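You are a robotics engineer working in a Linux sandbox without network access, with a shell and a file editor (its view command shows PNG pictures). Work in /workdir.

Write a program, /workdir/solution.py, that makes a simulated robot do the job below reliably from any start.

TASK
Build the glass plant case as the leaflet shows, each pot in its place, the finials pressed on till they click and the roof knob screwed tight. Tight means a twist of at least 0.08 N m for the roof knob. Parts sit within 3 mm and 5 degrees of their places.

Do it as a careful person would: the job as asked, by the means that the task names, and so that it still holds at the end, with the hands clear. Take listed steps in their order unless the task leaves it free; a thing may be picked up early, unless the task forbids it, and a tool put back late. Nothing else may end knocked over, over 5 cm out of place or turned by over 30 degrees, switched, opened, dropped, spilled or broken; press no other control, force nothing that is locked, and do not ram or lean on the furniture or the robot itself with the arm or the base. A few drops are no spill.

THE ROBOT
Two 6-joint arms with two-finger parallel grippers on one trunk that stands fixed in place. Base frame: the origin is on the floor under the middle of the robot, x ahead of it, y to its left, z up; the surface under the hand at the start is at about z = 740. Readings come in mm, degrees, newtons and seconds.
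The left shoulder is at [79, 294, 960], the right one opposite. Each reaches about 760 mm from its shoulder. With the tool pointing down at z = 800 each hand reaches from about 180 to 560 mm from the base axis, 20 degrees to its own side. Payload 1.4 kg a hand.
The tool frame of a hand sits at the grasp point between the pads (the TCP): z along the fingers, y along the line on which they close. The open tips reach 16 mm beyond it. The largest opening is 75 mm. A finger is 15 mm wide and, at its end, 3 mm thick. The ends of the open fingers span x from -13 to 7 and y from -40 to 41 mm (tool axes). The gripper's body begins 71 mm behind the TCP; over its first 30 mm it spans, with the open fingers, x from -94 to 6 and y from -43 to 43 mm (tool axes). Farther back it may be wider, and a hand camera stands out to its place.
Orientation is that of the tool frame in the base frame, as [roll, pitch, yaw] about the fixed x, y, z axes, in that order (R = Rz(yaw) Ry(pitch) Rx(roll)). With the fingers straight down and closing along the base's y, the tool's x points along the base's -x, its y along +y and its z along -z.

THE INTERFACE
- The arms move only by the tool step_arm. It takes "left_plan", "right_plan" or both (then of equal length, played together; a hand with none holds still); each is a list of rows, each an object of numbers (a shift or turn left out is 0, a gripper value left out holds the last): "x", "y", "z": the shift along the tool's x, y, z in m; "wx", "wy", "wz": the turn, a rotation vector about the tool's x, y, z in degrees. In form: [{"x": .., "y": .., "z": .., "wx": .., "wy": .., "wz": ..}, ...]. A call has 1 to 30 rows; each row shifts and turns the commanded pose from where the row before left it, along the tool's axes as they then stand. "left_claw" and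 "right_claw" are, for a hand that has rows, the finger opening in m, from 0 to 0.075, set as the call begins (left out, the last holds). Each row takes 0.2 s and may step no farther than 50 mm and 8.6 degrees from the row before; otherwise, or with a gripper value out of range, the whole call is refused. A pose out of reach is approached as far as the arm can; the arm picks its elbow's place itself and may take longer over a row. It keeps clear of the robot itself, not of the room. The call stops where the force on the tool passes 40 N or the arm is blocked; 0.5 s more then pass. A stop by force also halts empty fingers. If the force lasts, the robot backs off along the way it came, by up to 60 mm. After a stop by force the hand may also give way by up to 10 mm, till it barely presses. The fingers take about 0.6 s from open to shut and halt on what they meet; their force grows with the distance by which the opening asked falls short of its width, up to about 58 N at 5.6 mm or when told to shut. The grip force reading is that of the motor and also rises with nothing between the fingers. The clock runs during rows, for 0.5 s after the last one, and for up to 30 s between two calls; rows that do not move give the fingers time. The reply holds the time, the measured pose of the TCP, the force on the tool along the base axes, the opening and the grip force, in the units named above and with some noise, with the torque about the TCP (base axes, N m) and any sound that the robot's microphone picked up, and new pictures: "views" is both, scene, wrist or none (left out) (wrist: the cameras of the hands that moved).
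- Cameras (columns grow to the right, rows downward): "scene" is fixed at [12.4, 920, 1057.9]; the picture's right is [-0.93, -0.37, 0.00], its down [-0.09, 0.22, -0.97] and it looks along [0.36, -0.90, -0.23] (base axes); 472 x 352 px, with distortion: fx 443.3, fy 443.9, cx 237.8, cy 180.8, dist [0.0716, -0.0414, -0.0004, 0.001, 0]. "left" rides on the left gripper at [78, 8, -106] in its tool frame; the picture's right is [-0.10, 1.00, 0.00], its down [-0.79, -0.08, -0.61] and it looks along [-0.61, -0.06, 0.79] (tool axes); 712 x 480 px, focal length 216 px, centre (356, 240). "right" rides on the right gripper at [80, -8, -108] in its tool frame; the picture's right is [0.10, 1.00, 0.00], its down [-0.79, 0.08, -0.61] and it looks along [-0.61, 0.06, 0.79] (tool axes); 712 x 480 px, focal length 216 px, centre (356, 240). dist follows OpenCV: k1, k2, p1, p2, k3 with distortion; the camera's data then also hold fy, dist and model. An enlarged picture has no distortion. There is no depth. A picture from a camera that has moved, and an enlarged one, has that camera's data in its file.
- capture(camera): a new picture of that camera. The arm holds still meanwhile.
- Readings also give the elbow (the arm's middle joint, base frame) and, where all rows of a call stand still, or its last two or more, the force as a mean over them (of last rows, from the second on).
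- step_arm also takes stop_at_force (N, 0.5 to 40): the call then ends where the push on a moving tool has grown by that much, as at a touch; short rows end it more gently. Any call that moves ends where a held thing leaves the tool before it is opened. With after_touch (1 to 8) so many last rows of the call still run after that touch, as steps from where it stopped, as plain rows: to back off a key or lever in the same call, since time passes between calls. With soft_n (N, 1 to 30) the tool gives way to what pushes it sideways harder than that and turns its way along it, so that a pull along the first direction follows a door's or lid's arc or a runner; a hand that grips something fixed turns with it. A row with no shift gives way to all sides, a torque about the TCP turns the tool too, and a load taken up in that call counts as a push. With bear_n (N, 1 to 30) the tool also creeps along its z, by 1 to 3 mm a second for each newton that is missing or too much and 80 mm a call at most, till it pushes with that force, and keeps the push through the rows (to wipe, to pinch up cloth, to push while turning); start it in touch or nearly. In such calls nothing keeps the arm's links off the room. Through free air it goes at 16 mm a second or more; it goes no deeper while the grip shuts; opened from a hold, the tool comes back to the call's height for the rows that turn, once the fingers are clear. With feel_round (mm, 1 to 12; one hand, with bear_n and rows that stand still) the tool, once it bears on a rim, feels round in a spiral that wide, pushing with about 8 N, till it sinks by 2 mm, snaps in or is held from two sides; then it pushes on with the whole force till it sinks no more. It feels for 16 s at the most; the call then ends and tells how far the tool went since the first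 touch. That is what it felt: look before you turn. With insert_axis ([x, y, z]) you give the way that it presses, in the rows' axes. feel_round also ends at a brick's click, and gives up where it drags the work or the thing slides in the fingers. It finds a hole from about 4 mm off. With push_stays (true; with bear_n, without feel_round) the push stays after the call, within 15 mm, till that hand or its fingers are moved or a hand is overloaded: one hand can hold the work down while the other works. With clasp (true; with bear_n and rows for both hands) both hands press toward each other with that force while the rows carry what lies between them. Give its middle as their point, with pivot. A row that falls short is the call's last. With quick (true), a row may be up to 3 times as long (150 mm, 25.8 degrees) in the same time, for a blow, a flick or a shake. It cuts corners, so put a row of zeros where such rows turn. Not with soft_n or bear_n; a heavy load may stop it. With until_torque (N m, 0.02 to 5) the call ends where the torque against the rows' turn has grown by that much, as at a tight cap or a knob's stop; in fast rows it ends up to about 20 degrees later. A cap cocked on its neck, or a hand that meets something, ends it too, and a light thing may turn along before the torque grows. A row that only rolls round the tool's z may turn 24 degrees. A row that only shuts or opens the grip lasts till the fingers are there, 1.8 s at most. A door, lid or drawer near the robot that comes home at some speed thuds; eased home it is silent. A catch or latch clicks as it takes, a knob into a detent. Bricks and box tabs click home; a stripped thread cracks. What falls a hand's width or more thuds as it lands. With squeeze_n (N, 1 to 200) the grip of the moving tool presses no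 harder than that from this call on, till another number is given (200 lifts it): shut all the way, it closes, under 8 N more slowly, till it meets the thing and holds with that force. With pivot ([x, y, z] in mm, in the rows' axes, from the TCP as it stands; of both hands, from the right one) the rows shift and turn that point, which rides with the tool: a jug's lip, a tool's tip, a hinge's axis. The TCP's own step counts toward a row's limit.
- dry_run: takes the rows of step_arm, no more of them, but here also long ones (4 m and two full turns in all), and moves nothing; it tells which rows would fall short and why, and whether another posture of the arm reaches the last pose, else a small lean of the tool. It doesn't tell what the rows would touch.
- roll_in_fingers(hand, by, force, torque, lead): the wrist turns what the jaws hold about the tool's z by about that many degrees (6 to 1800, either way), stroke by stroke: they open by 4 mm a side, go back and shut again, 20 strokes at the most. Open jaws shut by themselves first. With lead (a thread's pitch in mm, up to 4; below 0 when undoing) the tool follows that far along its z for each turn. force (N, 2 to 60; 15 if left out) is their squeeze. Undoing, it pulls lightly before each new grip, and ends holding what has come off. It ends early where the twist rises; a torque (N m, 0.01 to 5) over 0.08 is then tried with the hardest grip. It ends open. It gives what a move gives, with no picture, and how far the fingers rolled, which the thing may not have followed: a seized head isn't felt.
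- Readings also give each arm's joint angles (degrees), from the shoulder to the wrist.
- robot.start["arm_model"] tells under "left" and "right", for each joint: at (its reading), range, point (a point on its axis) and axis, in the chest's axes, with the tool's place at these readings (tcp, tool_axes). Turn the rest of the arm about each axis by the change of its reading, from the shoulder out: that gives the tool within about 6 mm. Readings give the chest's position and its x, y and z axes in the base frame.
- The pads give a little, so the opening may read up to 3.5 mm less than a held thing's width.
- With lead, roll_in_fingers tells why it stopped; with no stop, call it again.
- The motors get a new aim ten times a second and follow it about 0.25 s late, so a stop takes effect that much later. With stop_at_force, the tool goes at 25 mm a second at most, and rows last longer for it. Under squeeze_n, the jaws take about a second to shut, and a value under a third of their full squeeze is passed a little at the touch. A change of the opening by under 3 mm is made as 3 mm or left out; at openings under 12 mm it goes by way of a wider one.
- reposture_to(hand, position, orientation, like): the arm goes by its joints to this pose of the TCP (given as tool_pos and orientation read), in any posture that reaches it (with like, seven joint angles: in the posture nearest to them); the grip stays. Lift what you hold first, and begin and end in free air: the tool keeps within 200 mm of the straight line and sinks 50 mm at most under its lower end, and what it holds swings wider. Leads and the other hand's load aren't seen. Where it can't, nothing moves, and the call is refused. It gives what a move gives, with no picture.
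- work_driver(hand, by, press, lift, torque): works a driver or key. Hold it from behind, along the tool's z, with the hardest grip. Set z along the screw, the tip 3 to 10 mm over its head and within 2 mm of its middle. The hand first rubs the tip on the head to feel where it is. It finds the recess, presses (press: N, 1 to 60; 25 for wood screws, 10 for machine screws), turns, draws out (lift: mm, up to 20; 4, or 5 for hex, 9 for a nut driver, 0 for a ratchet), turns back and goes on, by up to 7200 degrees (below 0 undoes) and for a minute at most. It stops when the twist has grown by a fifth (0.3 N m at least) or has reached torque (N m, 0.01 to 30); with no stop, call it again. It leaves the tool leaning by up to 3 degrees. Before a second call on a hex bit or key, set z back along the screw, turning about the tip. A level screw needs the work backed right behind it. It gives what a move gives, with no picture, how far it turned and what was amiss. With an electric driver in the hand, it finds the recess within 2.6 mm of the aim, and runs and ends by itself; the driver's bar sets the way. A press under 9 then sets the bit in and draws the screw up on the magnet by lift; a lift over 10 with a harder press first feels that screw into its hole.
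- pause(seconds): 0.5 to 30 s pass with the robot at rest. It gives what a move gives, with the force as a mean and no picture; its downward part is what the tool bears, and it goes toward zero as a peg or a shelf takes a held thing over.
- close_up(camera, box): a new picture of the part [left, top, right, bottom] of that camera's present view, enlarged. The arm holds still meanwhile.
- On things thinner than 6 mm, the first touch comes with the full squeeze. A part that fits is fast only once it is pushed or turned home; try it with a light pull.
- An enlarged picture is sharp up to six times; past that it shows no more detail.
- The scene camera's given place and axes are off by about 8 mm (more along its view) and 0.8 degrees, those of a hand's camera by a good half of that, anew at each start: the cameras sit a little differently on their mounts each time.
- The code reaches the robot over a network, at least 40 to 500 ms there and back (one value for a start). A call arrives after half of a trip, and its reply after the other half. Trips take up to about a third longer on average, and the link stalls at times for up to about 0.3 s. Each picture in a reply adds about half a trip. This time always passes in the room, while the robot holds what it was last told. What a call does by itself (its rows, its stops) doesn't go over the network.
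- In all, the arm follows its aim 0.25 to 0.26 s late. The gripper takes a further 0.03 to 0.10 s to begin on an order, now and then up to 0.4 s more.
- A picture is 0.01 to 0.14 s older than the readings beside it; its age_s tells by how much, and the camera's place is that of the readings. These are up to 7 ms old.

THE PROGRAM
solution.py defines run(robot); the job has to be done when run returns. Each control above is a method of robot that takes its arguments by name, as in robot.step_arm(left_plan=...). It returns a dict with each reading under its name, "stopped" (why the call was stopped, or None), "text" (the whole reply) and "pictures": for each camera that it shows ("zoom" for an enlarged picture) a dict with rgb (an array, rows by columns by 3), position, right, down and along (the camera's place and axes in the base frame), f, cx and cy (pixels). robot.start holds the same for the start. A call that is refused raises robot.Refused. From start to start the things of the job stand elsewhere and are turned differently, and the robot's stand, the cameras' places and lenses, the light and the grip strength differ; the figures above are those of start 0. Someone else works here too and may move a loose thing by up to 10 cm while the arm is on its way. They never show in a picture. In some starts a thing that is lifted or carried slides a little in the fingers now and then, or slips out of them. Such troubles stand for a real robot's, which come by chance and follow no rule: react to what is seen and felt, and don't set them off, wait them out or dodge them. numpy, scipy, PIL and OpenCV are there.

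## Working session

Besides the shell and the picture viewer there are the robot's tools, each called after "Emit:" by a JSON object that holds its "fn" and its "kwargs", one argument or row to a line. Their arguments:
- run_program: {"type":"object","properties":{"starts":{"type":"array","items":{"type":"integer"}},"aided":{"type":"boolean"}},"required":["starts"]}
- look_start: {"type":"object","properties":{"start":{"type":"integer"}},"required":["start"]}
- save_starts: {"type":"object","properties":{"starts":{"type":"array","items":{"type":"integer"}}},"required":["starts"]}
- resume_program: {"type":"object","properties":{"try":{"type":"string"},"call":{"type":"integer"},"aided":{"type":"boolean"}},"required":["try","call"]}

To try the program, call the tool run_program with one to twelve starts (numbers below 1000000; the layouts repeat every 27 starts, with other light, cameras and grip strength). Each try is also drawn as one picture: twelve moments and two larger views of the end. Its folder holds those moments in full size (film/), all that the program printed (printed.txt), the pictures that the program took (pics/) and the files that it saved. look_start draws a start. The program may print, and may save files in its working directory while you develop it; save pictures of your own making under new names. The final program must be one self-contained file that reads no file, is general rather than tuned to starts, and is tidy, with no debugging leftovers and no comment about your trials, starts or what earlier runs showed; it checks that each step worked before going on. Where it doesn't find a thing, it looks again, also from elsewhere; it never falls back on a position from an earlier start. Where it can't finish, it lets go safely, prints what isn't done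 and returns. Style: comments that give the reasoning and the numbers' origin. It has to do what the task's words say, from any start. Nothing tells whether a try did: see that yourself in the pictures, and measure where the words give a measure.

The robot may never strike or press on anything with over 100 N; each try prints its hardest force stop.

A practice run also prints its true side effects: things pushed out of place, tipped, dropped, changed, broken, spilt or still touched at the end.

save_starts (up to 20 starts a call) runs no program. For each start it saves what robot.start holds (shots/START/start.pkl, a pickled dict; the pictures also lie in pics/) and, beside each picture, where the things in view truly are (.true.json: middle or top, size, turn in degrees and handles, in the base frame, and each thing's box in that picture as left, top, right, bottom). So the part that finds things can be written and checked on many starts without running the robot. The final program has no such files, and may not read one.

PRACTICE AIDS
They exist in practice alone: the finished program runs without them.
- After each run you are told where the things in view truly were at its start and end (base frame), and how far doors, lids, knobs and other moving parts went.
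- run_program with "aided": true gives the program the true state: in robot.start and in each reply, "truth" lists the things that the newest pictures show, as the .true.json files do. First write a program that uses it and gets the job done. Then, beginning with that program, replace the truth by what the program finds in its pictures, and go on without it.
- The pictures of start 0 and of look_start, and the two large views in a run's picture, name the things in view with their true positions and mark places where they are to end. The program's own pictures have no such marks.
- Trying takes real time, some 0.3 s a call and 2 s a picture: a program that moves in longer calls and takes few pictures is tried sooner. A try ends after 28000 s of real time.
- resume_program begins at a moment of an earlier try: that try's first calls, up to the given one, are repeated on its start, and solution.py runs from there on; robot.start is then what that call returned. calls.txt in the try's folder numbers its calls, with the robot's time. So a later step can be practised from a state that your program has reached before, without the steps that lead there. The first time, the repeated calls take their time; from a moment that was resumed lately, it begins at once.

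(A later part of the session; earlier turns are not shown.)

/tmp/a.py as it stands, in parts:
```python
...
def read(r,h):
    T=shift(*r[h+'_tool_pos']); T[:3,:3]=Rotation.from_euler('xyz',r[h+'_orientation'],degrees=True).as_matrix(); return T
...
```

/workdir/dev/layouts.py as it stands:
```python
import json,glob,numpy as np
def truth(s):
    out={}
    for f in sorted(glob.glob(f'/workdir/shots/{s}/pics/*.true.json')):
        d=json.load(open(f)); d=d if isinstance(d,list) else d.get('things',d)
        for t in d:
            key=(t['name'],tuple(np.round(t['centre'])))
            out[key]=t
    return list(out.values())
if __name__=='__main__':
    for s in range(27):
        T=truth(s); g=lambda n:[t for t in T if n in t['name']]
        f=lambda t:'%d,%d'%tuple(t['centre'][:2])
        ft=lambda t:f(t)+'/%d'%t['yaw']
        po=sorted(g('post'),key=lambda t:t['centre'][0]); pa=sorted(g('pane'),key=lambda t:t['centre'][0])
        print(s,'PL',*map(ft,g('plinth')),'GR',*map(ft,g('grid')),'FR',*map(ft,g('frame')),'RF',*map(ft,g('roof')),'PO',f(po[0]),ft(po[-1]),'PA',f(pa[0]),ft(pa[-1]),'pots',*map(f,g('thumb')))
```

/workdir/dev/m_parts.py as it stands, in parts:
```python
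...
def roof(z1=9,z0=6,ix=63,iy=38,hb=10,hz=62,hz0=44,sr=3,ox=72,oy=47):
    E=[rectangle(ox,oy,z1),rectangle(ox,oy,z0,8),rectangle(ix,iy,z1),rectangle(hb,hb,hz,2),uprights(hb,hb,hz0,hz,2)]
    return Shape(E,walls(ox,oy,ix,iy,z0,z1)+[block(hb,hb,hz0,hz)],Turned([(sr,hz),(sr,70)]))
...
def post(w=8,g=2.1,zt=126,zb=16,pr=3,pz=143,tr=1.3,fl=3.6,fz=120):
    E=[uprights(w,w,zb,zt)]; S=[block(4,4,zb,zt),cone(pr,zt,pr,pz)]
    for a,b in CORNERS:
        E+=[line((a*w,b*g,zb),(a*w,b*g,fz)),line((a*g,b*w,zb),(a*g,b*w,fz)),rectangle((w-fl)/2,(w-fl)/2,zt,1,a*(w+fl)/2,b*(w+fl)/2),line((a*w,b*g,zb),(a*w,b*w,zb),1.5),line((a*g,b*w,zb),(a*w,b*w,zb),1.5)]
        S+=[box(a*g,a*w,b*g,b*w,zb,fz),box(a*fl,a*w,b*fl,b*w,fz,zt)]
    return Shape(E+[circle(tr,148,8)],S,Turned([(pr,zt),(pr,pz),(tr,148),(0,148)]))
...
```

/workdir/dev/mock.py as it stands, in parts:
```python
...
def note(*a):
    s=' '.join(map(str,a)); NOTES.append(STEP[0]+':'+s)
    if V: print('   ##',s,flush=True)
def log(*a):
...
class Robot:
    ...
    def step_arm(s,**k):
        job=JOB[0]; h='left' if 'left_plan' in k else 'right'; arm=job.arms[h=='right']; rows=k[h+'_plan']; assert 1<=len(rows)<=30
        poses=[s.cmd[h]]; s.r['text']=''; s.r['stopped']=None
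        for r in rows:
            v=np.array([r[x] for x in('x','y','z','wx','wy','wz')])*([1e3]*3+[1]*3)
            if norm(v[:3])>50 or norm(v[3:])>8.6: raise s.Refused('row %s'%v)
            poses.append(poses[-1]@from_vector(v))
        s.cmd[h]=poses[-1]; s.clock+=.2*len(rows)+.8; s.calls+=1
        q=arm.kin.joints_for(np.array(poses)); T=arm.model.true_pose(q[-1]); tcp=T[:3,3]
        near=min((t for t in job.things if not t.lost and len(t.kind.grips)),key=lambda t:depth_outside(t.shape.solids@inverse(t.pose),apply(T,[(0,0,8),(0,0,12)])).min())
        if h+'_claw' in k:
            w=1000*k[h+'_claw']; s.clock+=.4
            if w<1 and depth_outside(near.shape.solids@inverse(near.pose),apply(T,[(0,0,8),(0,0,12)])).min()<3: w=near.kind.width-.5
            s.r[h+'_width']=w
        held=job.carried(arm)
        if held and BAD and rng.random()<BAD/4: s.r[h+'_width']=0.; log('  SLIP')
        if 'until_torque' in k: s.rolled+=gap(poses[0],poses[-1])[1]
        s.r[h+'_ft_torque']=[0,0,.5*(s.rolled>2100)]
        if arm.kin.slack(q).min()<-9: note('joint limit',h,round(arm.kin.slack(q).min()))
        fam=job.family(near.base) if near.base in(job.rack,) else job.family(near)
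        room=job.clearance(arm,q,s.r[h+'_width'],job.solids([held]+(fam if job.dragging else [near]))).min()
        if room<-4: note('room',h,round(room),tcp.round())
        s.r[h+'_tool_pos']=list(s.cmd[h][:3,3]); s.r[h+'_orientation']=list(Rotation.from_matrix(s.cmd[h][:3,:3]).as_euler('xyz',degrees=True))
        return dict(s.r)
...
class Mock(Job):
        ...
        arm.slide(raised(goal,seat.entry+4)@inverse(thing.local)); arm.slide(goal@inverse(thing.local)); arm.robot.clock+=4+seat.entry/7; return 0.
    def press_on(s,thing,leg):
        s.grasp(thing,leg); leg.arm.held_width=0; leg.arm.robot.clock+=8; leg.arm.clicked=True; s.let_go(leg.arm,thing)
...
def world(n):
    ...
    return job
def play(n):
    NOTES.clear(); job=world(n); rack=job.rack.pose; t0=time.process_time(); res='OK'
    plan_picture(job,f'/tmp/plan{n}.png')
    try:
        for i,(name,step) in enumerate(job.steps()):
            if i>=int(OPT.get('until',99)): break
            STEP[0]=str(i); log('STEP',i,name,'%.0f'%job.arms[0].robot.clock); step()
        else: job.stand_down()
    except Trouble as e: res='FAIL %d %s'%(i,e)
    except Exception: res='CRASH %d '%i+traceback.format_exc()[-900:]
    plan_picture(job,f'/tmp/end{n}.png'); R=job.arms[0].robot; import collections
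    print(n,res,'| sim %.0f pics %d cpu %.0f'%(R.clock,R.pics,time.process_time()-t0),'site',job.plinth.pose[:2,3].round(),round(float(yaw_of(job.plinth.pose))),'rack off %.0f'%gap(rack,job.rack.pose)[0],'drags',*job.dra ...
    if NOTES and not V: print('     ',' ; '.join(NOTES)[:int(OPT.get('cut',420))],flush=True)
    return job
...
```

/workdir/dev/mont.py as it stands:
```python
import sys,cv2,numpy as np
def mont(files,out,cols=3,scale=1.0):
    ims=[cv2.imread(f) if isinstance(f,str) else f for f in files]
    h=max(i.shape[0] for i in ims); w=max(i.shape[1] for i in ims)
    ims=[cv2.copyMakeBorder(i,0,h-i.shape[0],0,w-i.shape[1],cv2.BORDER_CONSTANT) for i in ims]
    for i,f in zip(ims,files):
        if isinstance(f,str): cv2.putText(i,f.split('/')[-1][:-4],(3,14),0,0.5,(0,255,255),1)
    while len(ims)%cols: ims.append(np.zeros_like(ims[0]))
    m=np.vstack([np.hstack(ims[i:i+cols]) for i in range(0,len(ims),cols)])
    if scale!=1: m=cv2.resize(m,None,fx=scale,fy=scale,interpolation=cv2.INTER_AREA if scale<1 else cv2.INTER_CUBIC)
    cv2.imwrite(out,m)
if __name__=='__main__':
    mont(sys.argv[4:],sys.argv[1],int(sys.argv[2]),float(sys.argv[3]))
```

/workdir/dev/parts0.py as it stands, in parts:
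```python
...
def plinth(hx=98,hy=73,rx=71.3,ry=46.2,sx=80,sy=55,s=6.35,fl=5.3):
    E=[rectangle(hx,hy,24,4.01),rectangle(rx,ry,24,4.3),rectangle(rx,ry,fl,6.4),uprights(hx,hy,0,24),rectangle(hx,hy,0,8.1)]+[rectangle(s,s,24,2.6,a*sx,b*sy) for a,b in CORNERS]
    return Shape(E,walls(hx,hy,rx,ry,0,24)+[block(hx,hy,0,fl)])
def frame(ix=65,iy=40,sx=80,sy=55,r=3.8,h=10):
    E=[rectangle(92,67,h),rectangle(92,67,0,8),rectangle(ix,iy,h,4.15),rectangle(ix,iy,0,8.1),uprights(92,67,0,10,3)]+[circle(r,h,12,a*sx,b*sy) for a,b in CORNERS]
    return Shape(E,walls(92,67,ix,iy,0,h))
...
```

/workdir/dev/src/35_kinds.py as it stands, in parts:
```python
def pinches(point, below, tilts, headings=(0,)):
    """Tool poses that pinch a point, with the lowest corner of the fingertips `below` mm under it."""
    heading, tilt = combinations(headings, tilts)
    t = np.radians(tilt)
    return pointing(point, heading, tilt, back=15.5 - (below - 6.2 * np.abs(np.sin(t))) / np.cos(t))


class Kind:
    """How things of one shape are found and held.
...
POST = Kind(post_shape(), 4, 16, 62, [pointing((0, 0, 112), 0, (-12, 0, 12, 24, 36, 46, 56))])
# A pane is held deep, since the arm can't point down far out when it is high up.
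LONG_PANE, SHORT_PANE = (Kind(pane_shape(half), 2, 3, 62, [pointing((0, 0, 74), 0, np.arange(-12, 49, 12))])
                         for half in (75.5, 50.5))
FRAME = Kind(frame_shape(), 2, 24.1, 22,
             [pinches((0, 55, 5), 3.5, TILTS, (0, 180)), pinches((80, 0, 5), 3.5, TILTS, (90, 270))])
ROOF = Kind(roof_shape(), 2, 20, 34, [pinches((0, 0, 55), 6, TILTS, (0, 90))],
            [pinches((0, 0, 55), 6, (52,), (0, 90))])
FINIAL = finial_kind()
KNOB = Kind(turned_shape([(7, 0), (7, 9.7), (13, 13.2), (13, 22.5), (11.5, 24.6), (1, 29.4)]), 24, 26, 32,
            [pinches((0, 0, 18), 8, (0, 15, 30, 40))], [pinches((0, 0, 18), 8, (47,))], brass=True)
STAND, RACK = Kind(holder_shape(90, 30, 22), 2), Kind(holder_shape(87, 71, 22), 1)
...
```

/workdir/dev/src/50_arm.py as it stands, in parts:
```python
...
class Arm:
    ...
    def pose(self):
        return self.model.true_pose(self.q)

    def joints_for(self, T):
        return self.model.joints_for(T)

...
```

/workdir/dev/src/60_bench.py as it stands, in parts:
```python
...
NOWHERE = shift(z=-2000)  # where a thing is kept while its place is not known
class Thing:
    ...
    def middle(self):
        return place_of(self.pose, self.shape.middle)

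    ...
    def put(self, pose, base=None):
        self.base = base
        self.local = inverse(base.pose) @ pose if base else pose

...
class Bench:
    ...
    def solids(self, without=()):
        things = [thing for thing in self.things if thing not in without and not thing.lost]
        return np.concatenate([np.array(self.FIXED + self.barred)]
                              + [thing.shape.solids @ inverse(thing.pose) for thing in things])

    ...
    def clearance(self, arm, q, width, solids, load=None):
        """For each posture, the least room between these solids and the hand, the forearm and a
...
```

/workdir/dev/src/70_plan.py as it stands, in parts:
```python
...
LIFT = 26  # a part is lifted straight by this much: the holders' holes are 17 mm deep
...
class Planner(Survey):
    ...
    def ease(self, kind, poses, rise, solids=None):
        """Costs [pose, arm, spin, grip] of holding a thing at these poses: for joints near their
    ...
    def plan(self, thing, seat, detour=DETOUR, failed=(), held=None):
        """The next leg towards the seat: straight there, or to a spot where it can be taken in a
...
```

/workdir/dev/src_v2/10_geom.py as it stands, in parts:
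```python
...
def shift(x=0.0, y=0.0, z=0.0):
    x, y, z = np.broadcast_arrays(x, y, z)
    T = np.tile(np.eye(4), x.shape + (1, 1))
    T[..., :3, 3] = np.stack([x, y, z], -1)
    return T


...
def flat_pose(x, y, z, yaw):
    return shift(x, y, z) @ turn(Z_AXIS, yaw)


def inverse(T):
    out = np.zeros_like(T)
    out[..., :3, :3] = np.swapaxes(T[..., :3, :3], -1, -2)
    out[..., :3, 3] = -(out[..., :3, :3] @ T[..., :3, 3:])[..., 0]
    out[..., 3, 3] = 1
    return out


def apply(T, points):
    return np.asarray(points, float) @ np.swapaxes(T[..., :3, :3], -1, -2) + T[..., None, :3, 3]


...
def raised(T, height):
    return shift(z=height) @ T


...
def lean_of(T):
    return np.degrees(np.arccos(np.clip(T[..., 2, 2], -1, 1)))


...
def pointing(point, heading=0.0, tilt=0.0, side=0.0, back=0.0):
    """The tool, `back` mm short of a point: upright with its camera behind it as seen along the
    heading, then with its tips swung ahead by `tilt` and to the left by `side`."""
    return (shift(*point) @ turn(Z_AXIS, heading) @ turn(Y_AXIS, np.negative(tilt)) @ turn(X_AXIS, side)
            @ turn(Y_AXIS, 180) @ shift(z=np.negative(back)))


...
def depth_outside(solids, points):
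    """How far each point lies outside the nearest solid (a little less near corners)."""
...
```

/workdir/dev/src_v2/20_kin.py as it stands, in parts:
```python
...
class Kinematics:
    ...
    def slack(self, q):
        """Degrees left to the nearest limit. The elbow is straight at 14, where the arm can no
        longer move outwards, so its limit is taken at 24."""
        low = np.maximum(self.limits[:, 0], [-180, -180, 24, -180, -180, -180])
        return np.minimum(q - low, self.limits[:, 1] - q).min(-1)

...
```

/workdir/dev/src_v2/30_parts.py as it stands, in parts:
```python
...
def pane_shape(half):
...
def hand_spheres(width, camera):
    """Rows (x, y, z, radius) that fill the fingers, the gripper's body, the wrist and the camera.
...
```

```bash
cd /workdir/dev; cat > /tmp/t1.py <<'E'
import sys; sys.path.insert(0,'/workdir/dev')
from mock import *
OPT['until']=11
job=play(0)
for pane in job.panes:
    s=job.solids([pane])
    print('here'); print(job.ease(pane.kind,pane.pose,LIFT,s)[0].reshape(4,-1)[:2])
for kind in (LONG_PANE,SHORT_PANE):
  for seat in job.grooves[kind]:
    print(seat.pose[:3,3]); print(np.hstack([job.ease(kind,seat.pose,143,job.solids())[0].reshape(4,-1)[:2],job.ease(kind,seat.pose,143)[0].reshape(4,-1)[:2]]))
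E
python3 /tmp/t1.py
```

```text
0 OK | sim 321 pics 56 cpu 13 site [504.  77.] 23 rack off 0 drags | gri2 pot4 pos5
here
[[ inf 0.96 1.1  1.68  inf  inf]
 [ inf 0.92 0.93 1.03  inf  inf]]
here
[[ inf 0.96 1.07 1.51  inf  inf]
 [ inf 0.93 0.94 1.03  inf  inf]]
here
[[ inf 1.09 1.19 1.54  inf  inf]
 [ inf 1.1  1.09 1.19  inf  inf]]
here
[[ inf 1.12 1.2  1.58  inf  inf]
 [ inf 1.16 1.12 1.21  inf  inf]]
[482.33 127.05 764.  ]
[[ inf  inf  inf 0.92 1.24  inf  inf  inf  inf 0.18 0.17 0.29]
 [ inf  inf  inf  inf  inf  inf  inf  inf  inf  inf  inf  inf]]
[526.    26.08 764.  ]
[[ inf  inf  inf  inf  inf  inf  inf  inf  inf  inf  inf 0.32]
 [ inf  inf  inf  inf  inf  inf  inf  inf  inf  inf  inf  inf]]
[577.59 108.32 764.  ]
[[inf inf inf inf inf inf inf inf inf inf inf inf]
 [inf inf inf inf inf inf inf inf inf inf inf 0.3]]
[430.74  44.81 764.  ]
[[ inf  inf  inf  inf  inf  inf  inf  inf  inf  inf  inf  inf]
 [ inf  inf 1.88 1.41  inf  inf  inf  inf 0.75 0.11 0.16 0.28]]
```

```bash
cd /workdir/dev; cat > /tmp/t1.py <<'E'
import sys; sys.path.insert(0,'/workdir/dev')
from mock import *
job=world(0); job.plinth.put(flat_pose(350,50,740,0)); P=job.plinth
def room(T,w,solids):
    sp=hand_spheres(w,tuple(job.arms[0].model.given_mount[:3,3]))
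    return (depth_outside(solids,apply(T,sp[:,:3]))-sp[:,3]).min(-1)
for pane in job.panes:
    print('rack',room(pane.pose@pointing((0,0,74),0,np.arange(-24,49,6)),17,job.solids([pane])).round())
for p,s in zip(job.posts,job.sockets): p.put(s.pose,P)
for t in job.things:
    if not t.base and t is not P: t.put(NOWHERE)
print(np.arange(-24,49,6))
for k in (LONG_PANE,SHORT_PANE):
    print(room(job.grooves[k][0].pose@pointing((0,0,74),0,np.arange(-24,49,6)),17,job.solids()).round())
for p,s in zip(job.panes,job.grooves[SHORT_PANE]+job.grooves[LONG_PANE]): p.put(s.pose,P)
for p in job.panes[::2]: print('last',room(p.pose@pointing((0,0,74),0,np.arange(-24,49,6)),17,job.solids([p])).round())
def table(k,seat,w):
    kk=k.sparse; print((room((seat.pose@kk.spins[:,None]@kk.grips).reshape(-1,4,4),w,job.solids()).reshape(len(kk.spins),-1).T).round())
print('frame'); table(FRAME,job.seats[FRAME],38); job.frame.put(job.seats[FRAME].pose,P)
for p,s in zip(job.finials[1:],job.pins[1:]): p.put(s.pose,P)
print('finial'); table(FINIAL,job.pins[0],29); job.finials[0].put(job.pins[0].pose,P)
print('roof'); table(ROOF,job.seats[ROOF],34); job.roof.put(job.seats[ROOF].pose,P)
print('knob'); table(KNOB,job.seats[KNOB],40)
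E
python3 /tmp/t1.py
```

```text
rack [-4. -4. -4. -2.  3.  3.  3.  3.  2.  0. -2. -4. -4.]
rack [-5. -5. -5. -4.  3.  3.  3.  3.  2.  0. -2. -4. -5.]
rack [-5. -5. -5. -4.  3.  3.  3.  3.  2.  0. -2. -4. -5.]
rack [-5. -5. -5. -4.  3.  3.  3.  3.  2.  0. -2. -4. -4.]
[-24 -18 -12  -6   0   6  12  18  24  30  36  42  48]
[-18. -16.  -9.  -7. -11.  -6.   2.   5.   8.   9.   2.  -2.  -4.]
[-10. -10.  -4.  -4.  -3.  -3.   1.   1.   2.   1.  -4.  -9. -14.]
last [-16. -12. -14. -11.  -6.  -3.   1.   1.   2.   1.  -4.  -9. -14.]
last [-18. -18. -12.  -7. -11.  -6.   2.   5.   8.   9.   2.  -2.  -4.]
frame
[[ 8.  8.]
 [13. 13.]
 [17. 17.]
 [17. 17.]
 [17. 17.]
 [17. 17.]
 [ 8.  8.]
 [13. 13.]
 [17. 17.]
 [17. 17.]
 [17. 17.]
 [17. 17.]
 [10. 10.]
 [13. 13.]
 [14. 14.]
 [17. 17.]
 [17. 17.]
 [14. 14.]
 [10. 10.]
 [13. 13.]
 [14. 14.]
 [17. 17.]
 [17. 17.]
 [14. 14.]]
finial
[[-25. -19. -30. -22. -15.   3.   4.   5.   5.   4.   3. -10.]
 [-28.  -5. -19.  -2.  -0.   4.   4.   4.   4.   4.   4.   2.]
 [-30. -24. -21.  -7.   5.   5.   5.   5.   5.   5.   5.  -6.]
 [-16.  -4. -16. -16.  -6.   6.   6.   6.   6.   6.   6. -16.]
 [ -6.  -3.  -6. -15.  -4.   6.   6.   6.   6.   6.   6.  -6.]
 [  3.   3.   3.   3.   3.   3.   3.   3.   3.   3.   3.   3.]
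 [  3.   3.   3.   3.   3.   3.   3.   3.   3.   3.   3.   3.]
 [  3.   3.   3.   3.   3.   3.   3.   3.   3.   3.   3.   3.]
 [  4.   4.   4.   4.   4.   4.   4.   4.   4.   4.   4.   4.]]
roof
[[28. 28.]
 [36. 36.]
 [39. 39.]
 [42. 42.]
 [41. 41.]
 [30. 30.]
 [30. 30.]
 [36. 36.]
 [39. 39.]
 [42. 42.]
 [41. 41.]
 [39. 39.]]
knob
[[15. 11. 11. 15. 11. 11. 15. 11. 11. 15. 11. 13.]
 [15. 11. 11. 15. 11. 11. 15. 11. 11. 15. 11. 14.]
 [16. 11. 11. 16. 11. 11. 16. 11. 11. 16. 11. 14.]
 [16. 11. 11. 16. 11. 11. 16. 11. 11. 16. 11. 14.]]
```

```bash
cd /workdir/dev; python3 - <<'E'
import re
p='src/35_kinds.py'; s=open(p).read()
s=s.replace('''# A pane is held deep, since the arm can't point down far out when it is high up.
LONG_PANE, SHORT_PANE = (Kind(pane_shape(half), 2, 3, 62, [pointing((0, 0, 74), 0, np.arange(-12, 49, 12))])''','''# A pane is held deep, since the arm can't point down far out when it is high up. At other tilts
# than these, the fingers or the camera would meet a post.
LONG_PANE, SHORT_PANE = (Kind(pane_shape(half), 2, 3, 62, [pointing((0, 0, 74), 0, (12, 18, 24, 30))])''')
s=s.replace("[(7, 0), (7, 9.7), (13, 13.2), (13, 22.5), (11.5, 24.6), (1, 29.4)]","[(7, 0), (7, 9.3), (13, 13.4), (13, 22.3), (11.5, 24.6), (1, 29.4)]")
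s=s.replace("[pinches((0, 0, 18), 8, (0, 15, 30, 40))], [pinches((0, 0, 18), 8, (47,))]","[pinches((0, 0, 18), 8, (15, 30, 40))], [pinches((0, 0, 18), 8, (0, 47))]")
open(p,'w').write(s)
E
cat > allmock.sh <<'E'
#!/bin/bash
# allmock.sh [options]: all 27 layouts on both CPUs
cd /workdir/dev
python3 mock.py "$@" $(seq 0 2 26) > /tmp/ma.txt 2>&1 &
python3 mock.py "$@" $(seq 1 2 25) > /tmp/mb.txt 2>&1; wait; cat /tmp/ma.txt /tmp/mb.txt
E
chmod +x allmock.sh; timeout 550 python3 mock.py v 0
```

```text
STEP 0 finding the parts 0
STEP 1 bringing the plinth within reach 0
 leg finial left from [334. -16. 758.] lean 0 to [272. 150. 758.] lean 0 table
 drag plinth [504.  77.] -> [340.  36.] -1
   ## room right -9 [255.   5. 766.]
STEP 2 the grid 53
 leg grid left from [295. 247. 772.] lean 0 to [340.  36. 778.] lean 0 plinth
STEP 3 the orange pot 85
 leg orange pot left from [216. 394. 782.] lean 0 to [304.  58. 788.] lean 0 plinth
STEP 4 the blue pot 112
 leg blue pot left from [352. 503. 782.] lean 0 to [376.  58. 788.] lean 0 plinth
STEP 5 the yellow pot 140
 leg yellow pot left from [456. 475. 782.] lean 0 to [304.  14. 788.] lean 0 plinth
STEP 6 the white pot 172
 leg white pot left from [291. 395. 782.] lean 0 to [376.  14. 788.] lean 0 plinth
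STEP 7 the posts 204
 leg post right from [ 354. -364.  857.] lean 24 to [421.  90. 859.] lean 24 plinth
STEP 8 the posts 238
 leg post right from [ 400. -367.  857.] lean 24 to [419. -20. 859.] lean 24 plinth
STEP 9 the posts 266
 leg post right from [ 446. -370.  857.] lean 12 to [261.  92. 859.] lean 12 plinth
STEP 10 the posts 294
 leg post right from [ 492. -373.  857.] lean 12 to [259. -18. 859.] lean 12 plinth
STEP 11 the panes 323
 leg pane left from [464. 339. 819.] lean 18 to [339. -19. 838.] lean 18 plinth
STEP 12 the panes 373
 leg pane left from [499. 335. 819.] lean 18 to [341.  91. 838.] lean 18 plinth
STEP 13 the panes 418
 leg pane left from [392. 347. 819.] lean 24 to [420.  35. 838.] lean 24 plinth
STEP 14 the panes 467
 leg pane left from [428. 343. 819.] lean 12 to [260.  37. 838.] lean 12 plinth
   ## room left -7 [260.  37. 838.]
   ## room left -7 [260.  37. 837.]
STEP 15 the frame 518
 leg frame right from [ 347. -103.  758.] lean 15 to [260.  33. 892.] lean 15 plinth
STEP 16 the finials 551
 leg finial right from [ 252. -217.  758.] lean 0 to [ 390. -160.  758.] lean 0 table
 leg finial right from [ 247. -221.  758.] lean 0 to [ 447. -296.  758.] lean 0 table
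 leg finial right from [ 443. -282.  757.] lean 45 to [422. -30. 906.] lean 45 plinth
STEP 17 the finials 632
 leg finial left from [271. 163. 758.] lean 46 to [317. 279. 758.] lean 46 table
 leg finial left from [277. 165. 758.] lean 46 to [265. 364. 758.] lean 46 table
 leg finial left from [270. 381. 759.] lean 15 to [415. 100. 899.] lean 75 plinth
STEP 18 the finials 730
 leg finial right from [ 485. -123.  759.] lean 15 to [ 287. -295.  759.] lean 15 table
 leg finial left from [ 285. -288.  757.] lean 45 to [263. 102. 906.] lean 45 plinth
STEP 19 the finials 820
 leg finial right from [ 663. -281.  759.] lean 35 to [ 383. -252.  759.] lean 35 table
 leg finial right from [ 658. -277.  759.] lean 35 to [516. -26. 759.] lean 35 table
 leg finial left from [521.  -4. 757.] lean 45 to [250. -21. 906.] lean 45 plinth
STEP 20 the roof 926
 leg roof right from [ 576. -251.  806.] lean 30 to [340.  30. 944.] lean 30 plinth
STEP 21 the knob 958
 leg knob right from [571. -71. 767.] lean 30 to [339.  31. 971.] lean 30 plinth
0 OK | sim 1187 pics 133 cpu 43 site [340.  36.] -1 rack off 0 drags plin | fin9 gri1 pot4 pos4 pan4 fra1 fin~3 roo1 kno1
```

```bash
cd /workdir/dev; timeout 575 ./allmock.sh
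```

```text
0 OK | sim 1187 pics 133 cpu 43 site [340.  36.] -1 rack off 0 drags plin | fin9 gri1 pot4 pos4 pan4 fra1 fin~3 roo1 kno1
      1:room right -9 [255.   5. 766.] ; 14:room left -7 [260.  37. 838.] ; 14:room left -7 [260.  37. 837.]
2 FAIL 21 no hand can carry the knob | sim 867 pics 119 cpu 24 site [441. 203.] 90 rack off 8 drags pane pane | gri1 pot4 pos5 pan4 fra1 fin6 roo1
      13:room left -7 [440. 124. 838.] ; 13:room left -7 [440. 124. 837.] ; 14:room left -7 [441. 284. 838.] ; 14:room left -7 [441. 284. 837.] ; 21:TROUBLE no hand can carry the knob ; 21:TROUBLE no hand can carry the knob ; 21:TROUBLE no hand can carry the knob ; 21:TROUBLE no hand can carry the knob ; 21:TROUBLE no hand can carry the knob ; 21:TROUBLE no hand can carry the knob
4 FAIL 19 no hand can carry the finial | sim 801 pics 106 cpu 35 site [360. 108.] 177 rack off 16 drags plin pane pane | kno1 pot5 gri1 pos4 pan4 fra1 fin4
      1:room left -13 [277. 142. 767.] ; 11:room left -10 [451. 363. 819.] ; 19:TROUBLE no hand can carry the finial ; 19:TROUBLE no hand can carry the finial ; 19:TROUBLE no hand can carry the finial ; 19:TROUBLE no hand can carry the finial ; 19:TROUBLE no hand can carry the finial ; 19:TROUBLE no hand can carry the finial
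6 OK | sim 1176 pics 130 cpu 37 site [400.  36.] -161 rack off 8 drags plin pane | fra2 pot5 gri1 pos4 pan4 fin7 fin~1 roo1 kno1
      1:room left -9 [314.  26. 767.]
8 OK | sim 1020 pics 122 cpu 25 site [340. -36.] 4 rack off 0 drags plin | gri2 pot4 pos4 pan4 fra1 fin6 roo1 kno1
      14:room left -7 [260. -41. 838.] ; 14:room left -7 [260. -41. 837.]
10 OK | sim 1136 pics 128 cpu 31 site [347.  96.] 173 rack off 8 drags pane | gri1 pot4 pos4 pan4 fra1 fin~2 fin7 roo1 kno2
      14:room left -7 [267. 106. 838.] ; 14:room left -7 [267. 106. 837.]
12 FAIL 20 no hand can carry the roof | sim 823 pics 110 cpu 23 site [420.  84.] 109 rack off 24 drags plin pane pane | gri1 pot4 pos4 pan4 fra1 fin6
      1:room left -14 [376.  27. 767.] ; 20:TROUBLE no hand can carry the roof ; 20:TROUBLE no hand can carry the roof ; 20:TROUBLE no hand can carry the roof ; 20:TROUBLE no hand can carry the roof ; 20:TROUBLE no hand can carry the roof ; 20:TROUBLE no hand can carry the roof
14 FAIL 17 no hand can carry the finial | sim 615 pics 87 cpu 23 site [380.  84.] 96 rack off 0 drags plin pane pane | gri1 pot4 pos4 pan4 fra1 fin1
      14:room left -7 [372. 164. 838.] ; 14:room left -7 [372. 164. 837.] ; 17:TROUBLE no hand can carry the finial ; 17:TROUBLE no hand can carry the finial ; 17:TROUBLE no hand can carry the finial ; 17:TROUBLE no hand can carry the finial ; 17:TROUBLE no hand can carry the finial ; 17:TROUBLE no hand can carry the finial
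16 FAIL 21 no hand can carry the knob | sim 800 pics 107 cpu 20 site [365. -16.] -89 rack off 0 drags | gri1 pot4 pos4 pan4 fra1 fin6 roo1
      14:room left -7 [364.  64. 838.] ; 14:room left -7 [364.  64. 837.] ; 21:TROUBLE no hand can carry the knob ; 21:TROUBLE no hand can carry the knob ; 21:TROUBLE no hand can carry the knob ; 21:TROUBLE no hand can carry the knob ; 21:TROUBLE no hand can carry the knob ; 21:TROUBLE no hand can carry the knob
18 FAIL 19 no hand can carry the finial | sim 788 pics 102 cpu 30 site [380.  84.] -1 rack off 0 drags plin | pot5 gri1 pos4 pan4 fra1 fin6
      14:room left -7 [300.  85. 838.] ; 14:room left -7 [300.  85. 837.] ; 19:TROUBLE no hand can carry the finial ; 19:TROUBLE no hand can carry the finial ; 19:TROUBLE no hand can carry the finial ; 19:TROUBLE no hand can carry the finial ; 19:TROUBLE no hand can carry the finial ; 19:TROUBLE no hand can carry the finial
20 FAIL 2 no hand can carry the grid | sim 51 pics 6 cpu 14 site [340. -36.] -180 rack off 0 drags plin | kno1
      2:TROUBLE no hand can carry the grid ; 2:TROUBLE no hand can carry the grid ; 2:TROUBLE no hand can carry the grid ; 2:TROUBLE no hand can carry the grid ; 2:TROUBLE no hand can carry the grid ; 2:TROUBLE no hand can carry the grid
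22 FAIL 6 no hand can carry the white pot | sim 119 pics 23 cpu 10 site [378. 136.] -93 rack off 0 drags | gri1 pot3
      6:TROUBLE no hand can carry the white pot ; 6:TROUBLE no hand can carry the white pot ; 6:TROUBLE no hand can carry the white pot ; 6:TROUBLE no hand can carry the white pot ; 6:TROUBLE no hand can carry the white pot ; 6:TROUBLE no hand can carry the white pot
24 OK | sim 1112 pics 126 cpu 33 site [340.  36.] -83 rack off 0 drags plin | gri1 pot5 pos4 pan4 fra1 fin7 fin~1 roo1 kno1
      14:room left -7 [330. 115. 838.] ; 14:room left -7 [330. 115. 837.]
26 FAIL 6 no hand can carry the white pot | sim 190 pics 32 cpu 18 site [360. 108.] 85 rack off 0 drags plin | kno1 pot4 gri1
      1:room left -10 [301. 114. 766.] ; 6:TROUBLE no hand can carry the white pot ; 6:TROUBLE no hand can carry the white pot ; 6:TROUBLE no hand can carry the white pot ; 6:TROUBLE no hand can carry the white pot ; 6:TROUBLE no hand can carry the white pot ; 6:TROUBLE no hand can carry the white pot
1 OK | sim 1116 pics 127 cpu 39 site [360.  84.] 95 rack off 24 drags plin pane | kno2 pot5 fin6 gri1 pos4 pan4 fra1 roo1
      14:room left -7 [354. 164. 838.] ; 14:room left -7 [354. 164. 837.]
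3 FAIL 16 no hand can carry the finial | sim 494 pics 73 cpu 14 site [329.  -7.] 88 rack off 0 drags | gri1 pot4 pos4 pan4 fra1
      14:room left -7 [332.  73. 838.] ; 14:room left -7 [332.  73. 837.] ; 16:TROUBLE no hand can carry the finial ; 16:TROUBLE no hand can carry the finial ; 16:TROUBLE no hand can carry the finial ; 16:TROUBLE no hand can carry the finial ; 16:TROUBLE no hand can carry the finial ; 16:TROUBLE no hand can carry the finial
5 OK | sim 1181 pics 132 cpu 41 site [360. 132.] 89 rack off 40 drags plin pane pane | fra2 pot5 gri1 pos4 kno2 pan4 fin6 roo1
      11:room left -10 [418. 401. 819.] ; 13:room left -7 [359.  52. 838.] ; 13:room left -7 [359.  52. 837.] ; 14:room left -7 [361. 212. 838.] ; 14:room left -7 [361. 212. 837.]
7 OK | sim 1115 pics 131 cpu 35 site [380.  36.] -170 rack off 24 drags plin pane pane | kno2 gri1 pot4 pos4 pan4 fra1 fin~1 fin7 roo1
      11:room left -10 [444. 365. 819.] ; 14:room left -7 [301.  22. 838.] ; 14:room left -7 [301.  22. 837.]
9 FAIL 6 no hand can carry the white pot | sim 177 pics 29 cpu 10 site [380.  12.] 90 rack off 0 drags plin | pot4 gri1
      1:room right -9 [321. -19. 767.] ; 6:TROUBLE no hand can carry the white pot ; 6:TROUBLE no hand can carry the white pot ; 6:TROUBLE no hand can carry the white pot ; 6:TROUBLE no hand can carry the white pot ; 6:TROUBLE no hand can carry the white pot ; 6:TROUBLE no hand can carry the white pot
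11 FAIL 2 no hand can carry the grid | sim 0 pics 0 cpu 7 site [296.  67.] 119 rack off 0 drags |
      2:TROUBLE no hand can carry the grid ; 2:TROUBLE no hand can carry the grid ; 2:TROUBLE no hand can carry the grid ; 2:TROUBLE no hand can carry the grid ; 2:TROUBLE no hand can carry the grid ; 2:TROUBLE no hand can carry the grid
13 FAIL 19 no hand can carry the finial | sim 826 pics 111 cpu 28 site [380.  84.] -2 rack off 48 drags plin pane pane | kno1 pot6 gri1 pos4 pan4 fra1 fin4
      1:room left -7 [322. 125. 766.] ; 6:TROUBLE the white pot is not where it was expected ; 11:room left -10 [432. 295. 819.] ; 14:room left -7 [300.  86. 838.] ; 14:room left -7 [300.  86. 837.] ; 17:room right -4 [394. -79. 757.] ; 19:TROUBLE no hand can carry the finial ; 19:TROUBLE no hand can carry the finial ; 19:TROUBLE no hand can carry the finial ; 19:TROUBLE no hand can carry the finial ; 19:TROUBLE no hand ca
15 OK | sim 1148 pics 131 cpu 30 site [360.  12.] 96 rack off 24 drags plin pane | gri2 kno2 pot5 pos4 pan4 fra1 fin6 roo1
      14:room left -7 [352.  91. 838.] ; 14:room left -7 [352.  91. 837.]
17 FAIL 21 no hand can carry the knob | sim 800 pics 107 cpu 26 site [360.  42.] -101 rack off 8 drags pane | gri1 pot4 pos4 pan4 fra1 fin5 fin~1 roo1
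      14:room left -7 [375. 121. 838.] ; 14:room left -7 [375. 121. 837.] ; 21:TROUBLE no hand can carry the knob ; 21:TROUBLE no hand can carry the knob ; 21:TROUBLE no hand can carry the knob ; 21:TROUBLE no hand can carry the knob ; 21:TROUBLE no hand can carry the knob ; 21:TROUBLE no hand can carry the knob
19 FAIL 16 no hand can carry the finial | sim 499 pics 78 cpu 16 site [376.  65.] 69 rack off 16 drags pane | gri1 pot4 pos4 pan4 fra1
      13:room left -7 [347. -10. 838.] ; 13:room left -7 [347. -10. 837.] ; 14:room left -7 [405. 140. 838.] ; 14:room left -7 [405. 140. 837.] ; 16:TROUBLE no hand can carry the finial ; 16:TROUBLE no hand can carry the finial ; 16:TROUBLE no hand can carry the finial ; 16:TROUBLE no hand can carry the finial ; 16:TROUBLE no hand can carry the finial ; 16:TROUBLE no hand can carry the finial
21 FAIL 6 no hand can carry the white pot | sim 143 pics 26 cpu 13 site [420.  60.] -162 rack off 0 drags plin | gri1 pot3
      6:TROUBLE no hand can carry the white pot ; 6:TROUBLE no hand can carry the white pot ; 6:TROUBLE no hand can carry the white pot ; 6:TROUBLE no hand can carry the white pot ; 6:TROUBLE no hand can carry the white pot ; 6:TROUBLE no hand can carry the white pot
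23 OK | sim 1028 pics 120 cpu 29 site [380. -12.] 86 rack off 0 drags plin | gri1 pot4 pos4 pan4 fra1 fin5 fin~2 roo1 kno1
      1:room right -13 [319. -36. 765.] ; 14:room left -7 [386.  68. 838.] ; 14:room left -7 [386.  68. 837.]
25 FAIL 17 no hand can carry the finial | sim 594 pics 84 cpu 21 site [387. 150.] -90 rack off 8 drags pane | gri1 pot4 pos4 pan4 fra1 fin2
      13:room left -7 [387.  70. 838.] ; 13:room left -7 [387.  70. 837.] ; 14:room left -7 [387. 230. 838.] ; 14:room left -7 [387. 230. 837.] ; 17:TROUBLE no hand can carry the finial ; 17:TROUBLE no hand can carry the finial ; 17:TROUBLE no hand can carry the finial ; 17:TROUBLE no hand can carry the finial ; 17:TROUBLE no hand can carry the finial ; 17:TROUBLE no hand can carry the finial
```

```bash
cd /workdir/dev; python3 - <<'E'
p='mock.py'; s=open(p).read()
s=s.replace('''    def press_on(''','''    def plan(s,thing,seat,*a,**k):
        s.last=(thing,seat); return super().plan(thing,seat,*a,**k)
    def press_on(''')
s=s.replace('''def play(n):''','''def culprit(job,arm,q,w,without):
    named=[('fix%d'%i,[b]) for i,b in enumerate(job.FIXED+job.barred)]+[(t.name,t.shape.solids@inverse(t.pose)) for t in job.things if t not in without and not t.lost]
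    return min((job.clearance(arm,q,w,np.array(b)).min(),n) for n,b in named)
def why(job,thing,pose,rise):
    k=thing.kind; spins=k.spins if lean_of(pose)<45 else k.spins[:1]; out=[]
    for arm in job.arms:
        for g,grip in enumerate(k.grips):
            for sp in spins:
                T=pose@sp@grip; q=arm.joints_for(np.array([T,T@shift(z=-k.back),raised(T,rise)])); sl=arm.kin.slack(q).min()
                out.append((sl,arm,g,q,T))
    ok=[o for o in out if o[0]>1.5]
    if not ok: return 'no reach (best slack %.0f)'%max(o[0] for o in out)
    rooms=[job.clearance(a,q,k.openings[g],job.solids([thing])).min() for _,a,g,q,_ in ok]
    return '%d in reach, %d free; '%(len(ok),sum(r>-1 for r in rooms))+' '.join('%s g%d sl%.0f:%.0f %s'%(ok[i][1].hand[0],ok[i][2],ok[i][0],*culprit(job,ok[i][1],ok[i][3],k.openings[ok[i][2]],[thing])) for i in np.argsort(rooms)[::-1][:3])
def play(n):''')
s=s.replace('''    except Trouble as e: res='FAIL %d %s'%(i,e)''','''    except Trouble as e:
        res='FAIL %d %s'%(i,e)
        if 'no hand can carry' in res:
            t,seat=job.last; res+=' @%s HERE %s'%(t.middle[:2].round(),why(job,t,t.pose,LIFT))+(' THERE '+why(job,t,seat.pose,seat.entry+12) if seat else '')''')
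s=s.replace("s=' '.join(map(str,a)); NOTES.append(STEP[0]+':'+s)","s=' '.join(map(str,a))\n    if 'no hand can' not in s: NOTES.append(STEP[0]+':'+s)")
s=s.replace("if room<-4: note('room',h,round(room),tcp.round())","if room<-4: note('room',h,round(room),culprit(job,arm,q,s.r[h+'_width'],[held]+(fam if job.dragging else [near]))[1],tcp.round())")
open(p,'w').write(s)
E
(python3 mock.py 2 4 12 14 16 18 20 22 26 > /tmp/ma.txt &  python3 mock.py 3 9 11 13 17 19 21 25 > /tmp/mb.txt; wait); cat /tmp/ma.txt /tmp/mb.txt | sed 's/| sim.*//' 
```

```text
2 FAIL 21 no hand can carry the knob @[551. 131.] HERE 60 in reach, 0 free; l g3 sl13:-12 frame l g3 sl20:-16 frame l g4 sl27:-17 frame THERE 49 in reach, 49 free; l g4 sl5:16 roof l g2 sl6:16 roof l g4 sl26:16 roof 
      13:room left -7 post [440. 124. 838.] ; 13:room left -7 post [440. 124. 837.] ; 14:room left -7 post [441. 284. 838.] ; 14:room left -7 post [441. 284. 837.]
4 FAIL 19 no hand can carry the finial @[ 758. -226.] HERE no reach (best slack -29) THERE 319 in reach, 172 free; l g4 sl8:6 frame l g4 sl29:6 frame r g4 sl15:6 frame 
      1:room left -13 plinth [277. 142. 767.] ; 11:room left -10 pane [451. 363. 819.]
12 FAIL 20 no hand can carry the roof @[ 759. -245.] HERE no reach (best slack -29) THERE 15 in reach, 15 free; l g3 sl14:42 finial l g4 sl33:41 finial l g9 sl12:40 finial 
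      1:room left -14 plinth [376.  27. 767.]
14 FAIL 17 no hand can carry the finial @[279.  15.] HERE 55 in reach, 0 free; r g37 sl43:-9 frame l g25 sl45:-15 frame r g48 sl37:-16 frame THERE 309 in reach, 172 free; l g4 sl11:7 frame l g4 sl29:7 frame l g4 sl9:7 frame 
      14:room left -7 post [372. 164. 838.] ; 14:room left -7 post [372. 164. 837.]
16 FAIL 21 no hand can carry the knob @[237. -48.] HERE 141 in reach, 0 free; l g2 sl39:-2 frame r g0 sl45:-3 finial l g0 sl60:-3 finial THERE 76 in reach, 76 free; l g4 sl23:16 roof l g4 sl28:16 roof l g2 sl34:16 roof 
      14:room left -7 post [364.  64. 838.] ; 14:room left -7 post [364.  64. 837.]
18 FAIL 19 no hand can carry the finial @[ 722. -423.] HERE no reach (best slack -16) THERE 325 in reach, 177 free; l g4 sl6:6 frame l g4 sl21:6 frame l g4 sl24:6 frame 
      14:room left -7 post [300.  85. 838.] ; 14:room left -7 post [300.  85. 837.]
20 FAIL 2 no hand can carry the grid @[273. 131.] HERE 13 in reach, 0 free; l g2 sl50:-7 pane r g2 sl21:-7 pane r g2 sl6:-9 fix1 THERE 9 in reach, 9 free; r g4 sl55:17 plinth l g4 sl67:17 plinth r g3 sl54:17 plinth 
22 FAIL 6 no hand can carry the white pot @[626. 388.] HERE 26 in reach, 0 free; l g3 sl22:-2 pane l g4 sl11:-8 pane l g5 sl22:-8 pane THERE 151 in reach, 36 free; l g0 sl12:8 plinth l g1 sl6:8 plinth l g0 sl28:6 blue pot 
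26 FAIL 6 no hand can carry the white pot @[760. 382.] HERE no reach (best slack -16) THERE 164 in reach, 29 free; l g0 sl16:8 plinth l g1 sl9:8 plinth l g1 sl25:5 blue pot 
      1:room left -10 plinth [301. 114. 766.]
3 FAIL 16 no hand can carry the finial @[ 189. -406.] HERE 17 in reach, 0 free; r g41 sl26:-4 fix1 r g29 sl26:-12 fix1 r g37 sl24:-20 fix1 THERE 272 in reach, 112 free; l g4 sl15:6 frame l g4 sl25:6 frame l g4 sl7:6 frame 
      14:room left -7 post [332.  73. 838.] ; 14:room left -7 post [332.  73. 837.]
9 FAIL 6 no hand can carry the white pot @[699. 310.] HERE 10 in reach, 0 free; l g5 sl23:-12 pane l g5 sl17:-19 pane l g4 sl22:-19 pane THERE 161 in reach, 39 free; l g0 sl32:8 plinth l g1 sl26:8 plinth l g1 sl11:7 grid 
      1:room right -9 plinth [321. -19. 767.]
11 FAIL 2 no hand can carry the grid @[206. 349.] HERE 4 in reach, 0 free; l g1 sl37:-15 orange pot l g0 sl32:-21 orange pot l g2 sl23:-38 fix2 THERE 14 in reach, 6 free; l g3 sl9:17 plinth l g2 sl48:17 plinth r g2 sl26:16 fix1 
13 FAIL 19 no hand can carry the finial @[688. -81.] HERE no reach (best slack -15) THERE 327 in reach, 177 free; r g4 sl9:6 frame r g4 sl17:6 frame l g4 sl8:6 frame 
      1:room left -7 yellow pot [322. 125. 766.] ; 6:TROUBLE the white pot is not where it was expected ; 11:room left -10 pane [432. 295. 819.] ; 14:room left -7 post [300.  86. 838.] ; 14:room left -7 post [300.  86. 837.] ; 17:room right -4 post stand [394. -79. 757.]
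17 FAIL 21 no hand can carry the knob @[466.  39.] HERE 120 in reach, 0 free; r g4 sl41:-12 frame r g2 sl4:-13 frame l g4 sl14:-18 frame THERE 78 in reach, 78 free; l g4 sl55:16 roof r g4 sl25:16 roof r g2 sl20:16 roof 
      14:room left -7 post [375. 121. 838.] ; 14:room left -7 post [375. 121. 837.]
19 FAIL 16 no hand can carry the finial @[ 206. -414.] HERE 22 in reach, 0 free; r g13 sl28:-12 fix7 r g45 sl21:-14 fix1 r g0 sl26:-19 fix1 THERE 245 in reach, 77 free; l g4 sl10:6 frame l g4 sl24:6 frame l g4 sl3:6 frame 
      13:room left -7 post [347. -10. 838.] ; 13:room left -7 post [347. -10. 837.] ; 14:room left -7 post [405. 140. 838.] ; 14:room left -7 post [405. 140. 837.]
21 FAIL 6 no hand can carry the white pot @[680. 407.] HERE 12 in reach, 0 free; l g4 sl27:-12 pane l g5 sl20:-17 pane l g4 sl18:-19 pane THERE 149 in reach, 43 free; r g0 sl13:8 plinth r g1 sl17:8 plinth l g4 sl34:8 plinth 
25 FAIL 17 no hand can carry the finial @[284.  32.] HERE 55 in reach, 0 free; r g23 sl40:-7 fix1 l g25 sl46:-9 frame r g45 sl40:-9 fix1 THERE 243 in reach, 84 free; l g4 sl18:6 frame l g4 sl25:6 frame l g4 sl4:6 frame 
      13:room left -7 post [387.  70. 838.] ; 13:room left -7 post [387.  70. 837.] ; 14:room left -7 post [387. 230. 838.] ; 14:room left -7 post [387. 230. 837.]
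```

```bash
cd /workdir/dev; cat > /tmp/t1.py <<'E'
import sys; sys.path.insert(0,'/workdir/dev')
from mock import *
job=world(0); job.plinth.put(flat_pose(350,50,740,0)); P=job.plinth
def room(T,w,solids):
    sp=hand_spheres(w,tuple(job.arms[0].model.given_mount[:3,3]))
    return (depth_outside(solids,apply(T,sp[:,:3]))-sp[:,3]).min(-1)
for p,s in zip(job.posts,job.sockets): p.put(s.pose,P)
for t in job.things:
    if not t.base and t is not P: t.put(NOWHERE)
print(np.arange(-24,49,6))
for k in (LONG_PANE,SHORT_PANE):
  for x in (0,-6,-12):
   for w in (3,17):
    print(x,w,room(job.grooves[k][0].pose@pointing((x,0,74),0,np.arange(-24,49,6)),w,job.solids()).round())
print(job.arms[0].kin.limits, job.arms[0].kin.points, job.arms[0].kin.tool)
E
python3 /tmp/t1.py; grep "leg pane" ../runs/02*/trace.txt | head
```

```text
[-24 -18 -12  -6   0   6  12  18  24  30  36  42  48]
0 3 [-18. -16. -11.  -7. -11.  -6.   2.   5.   8.   9.   2.  -2.  -4.]
0 17 [-18. -16.  -9.  -7. -11.  -6.   2.   5.   8.   9.   2.  -2.  -4.]
-6 3 [-19. -16. -13. -11. -11.  -6.   2.  10.  14.  14.  -0.  -8. -10.]
-6 17 [-19. -16. -13. -11. -11.  -6.   2.  10.  14.  14.  -0.  -8. -10.]
-12 3 [-24. -16. -13. -11. -11.  -6.   2.  10.  16.   8.  -0. -14. -16.]
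-12 17 [-24. -16. -13. -11. -11.  -6.   2.  10.  16.   8.  -0. -14. -16.]
0 3 [-11. -11. -10. -10.  -8.  -6.  -6.  -3.   2.   1.  -4.  -9. -14.]
0 17 [-10. -10.  -4.  -4.  -3.  -3.   1.   1.   2.   1.  -4.  -9. -14.]
-6 3 [-11. -11. -11. -10.  -7.  -6.  -6.  -3.   3.   1.  -4.  -9. -14.]
-6 17 [-10. -10.  -7.  -4.  -3.  -3.   1.   1.   3.   1.  -4.  -9. -14.]
-12 3 [-16. -11. -11.  -6.  -6.  -6.  -6.   1.   3.  -2.  -4.  -9. -10.]
-12 17 [-16. -10.  -7.  -4.  -1.  -6.   1.   1.   3.  -2.  -4.  -9.  -8.]
[[-148.  173.]
 [ -88.  118.]
 [   2.  175.]
 [ -88.   88.]
 [   2.  178.]
 [-118.  118.]] [[  60.    299.9   919.  ]
 [  79.97  299.9   959.9 ]
 [  80.    299.9  1223.94]
 [  19.98  299.9  1468.9 ]
 [  20.01  299.9  1542.94]
 [  20.01  299.9  1542.94]] [[   1.      0.     -0.     63.99]
 [  -0.      1.     -0.    299.87]
 [   0.      0.      1.   1709.21]
 [   0.      0.      0.      1.  ]]
../runs/022_start0/trace.txt:[347 3s]  leg pane left from [463. 339. 819.] lean 12 to [363.   9. 838.] lean 12 plinth
../runs/022_start0/trace.txt:[378 82s]  leg pane left from [497. 336. 819.] lean 12 to [365. 119. 838.] lean 12 plinth
../runs/022_start0/trace.txt:[408 155s]  leg pane left from [391. 346. 819.] lean 24 to [444.  63. 838.] lean 24 plinth
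../runs/022_start0/trace.txt:[439 241s]  leg pane left from [429. 344. 819.] lean 12 to [284.  65. 838.] lean 12 plinth
../runs/022_start0/trace.txt:[441 248s]  leg pane left from [463. 340. 819.] lean 12 to [284.  65. 838.] lean 12 plinth
../runs/022_start0/trace.txt:[443 253s]  leg pane left from [463. 340. 819.] lean 12 to [284.  65. 838.] lean 12 plinth
../runs/022_start0/trace.txt:[445 262s]  leg pane left from [427. 341. 819.] lean 12 to [284.  65. 838.] lean 12 plinth
../runs/023_start0/trace.txt:[347 3s]  leg pane left from [463. 339. 819.] lean 12 to [363.   9. 838.] lean 12 plinth
../runs/023_start0/trace.txt:[379 85s]  leg pane left from [497. 336. 819.] lean 12 to [365. 119. 838.] lean 12 plinth
../runs/023_start0/trace.txt:[410 164s]  leg pane left from [392. 346. 819.] lean 24 to [444.  63. 838.] lean 24 plinth
```

```bash
cd /workdir/dev; python3 mont.py /tmp/m.png 3 0.5 /tmp/plan4.png /tmp/plan9.png /tmp/plan11.png /tmp/plan12.png /tmp/plan20.png /tmp/plan22.png; ls ../pics/d4.png
```

```text
ls: cannot access '../pics/d4.png': No such file or directory
```

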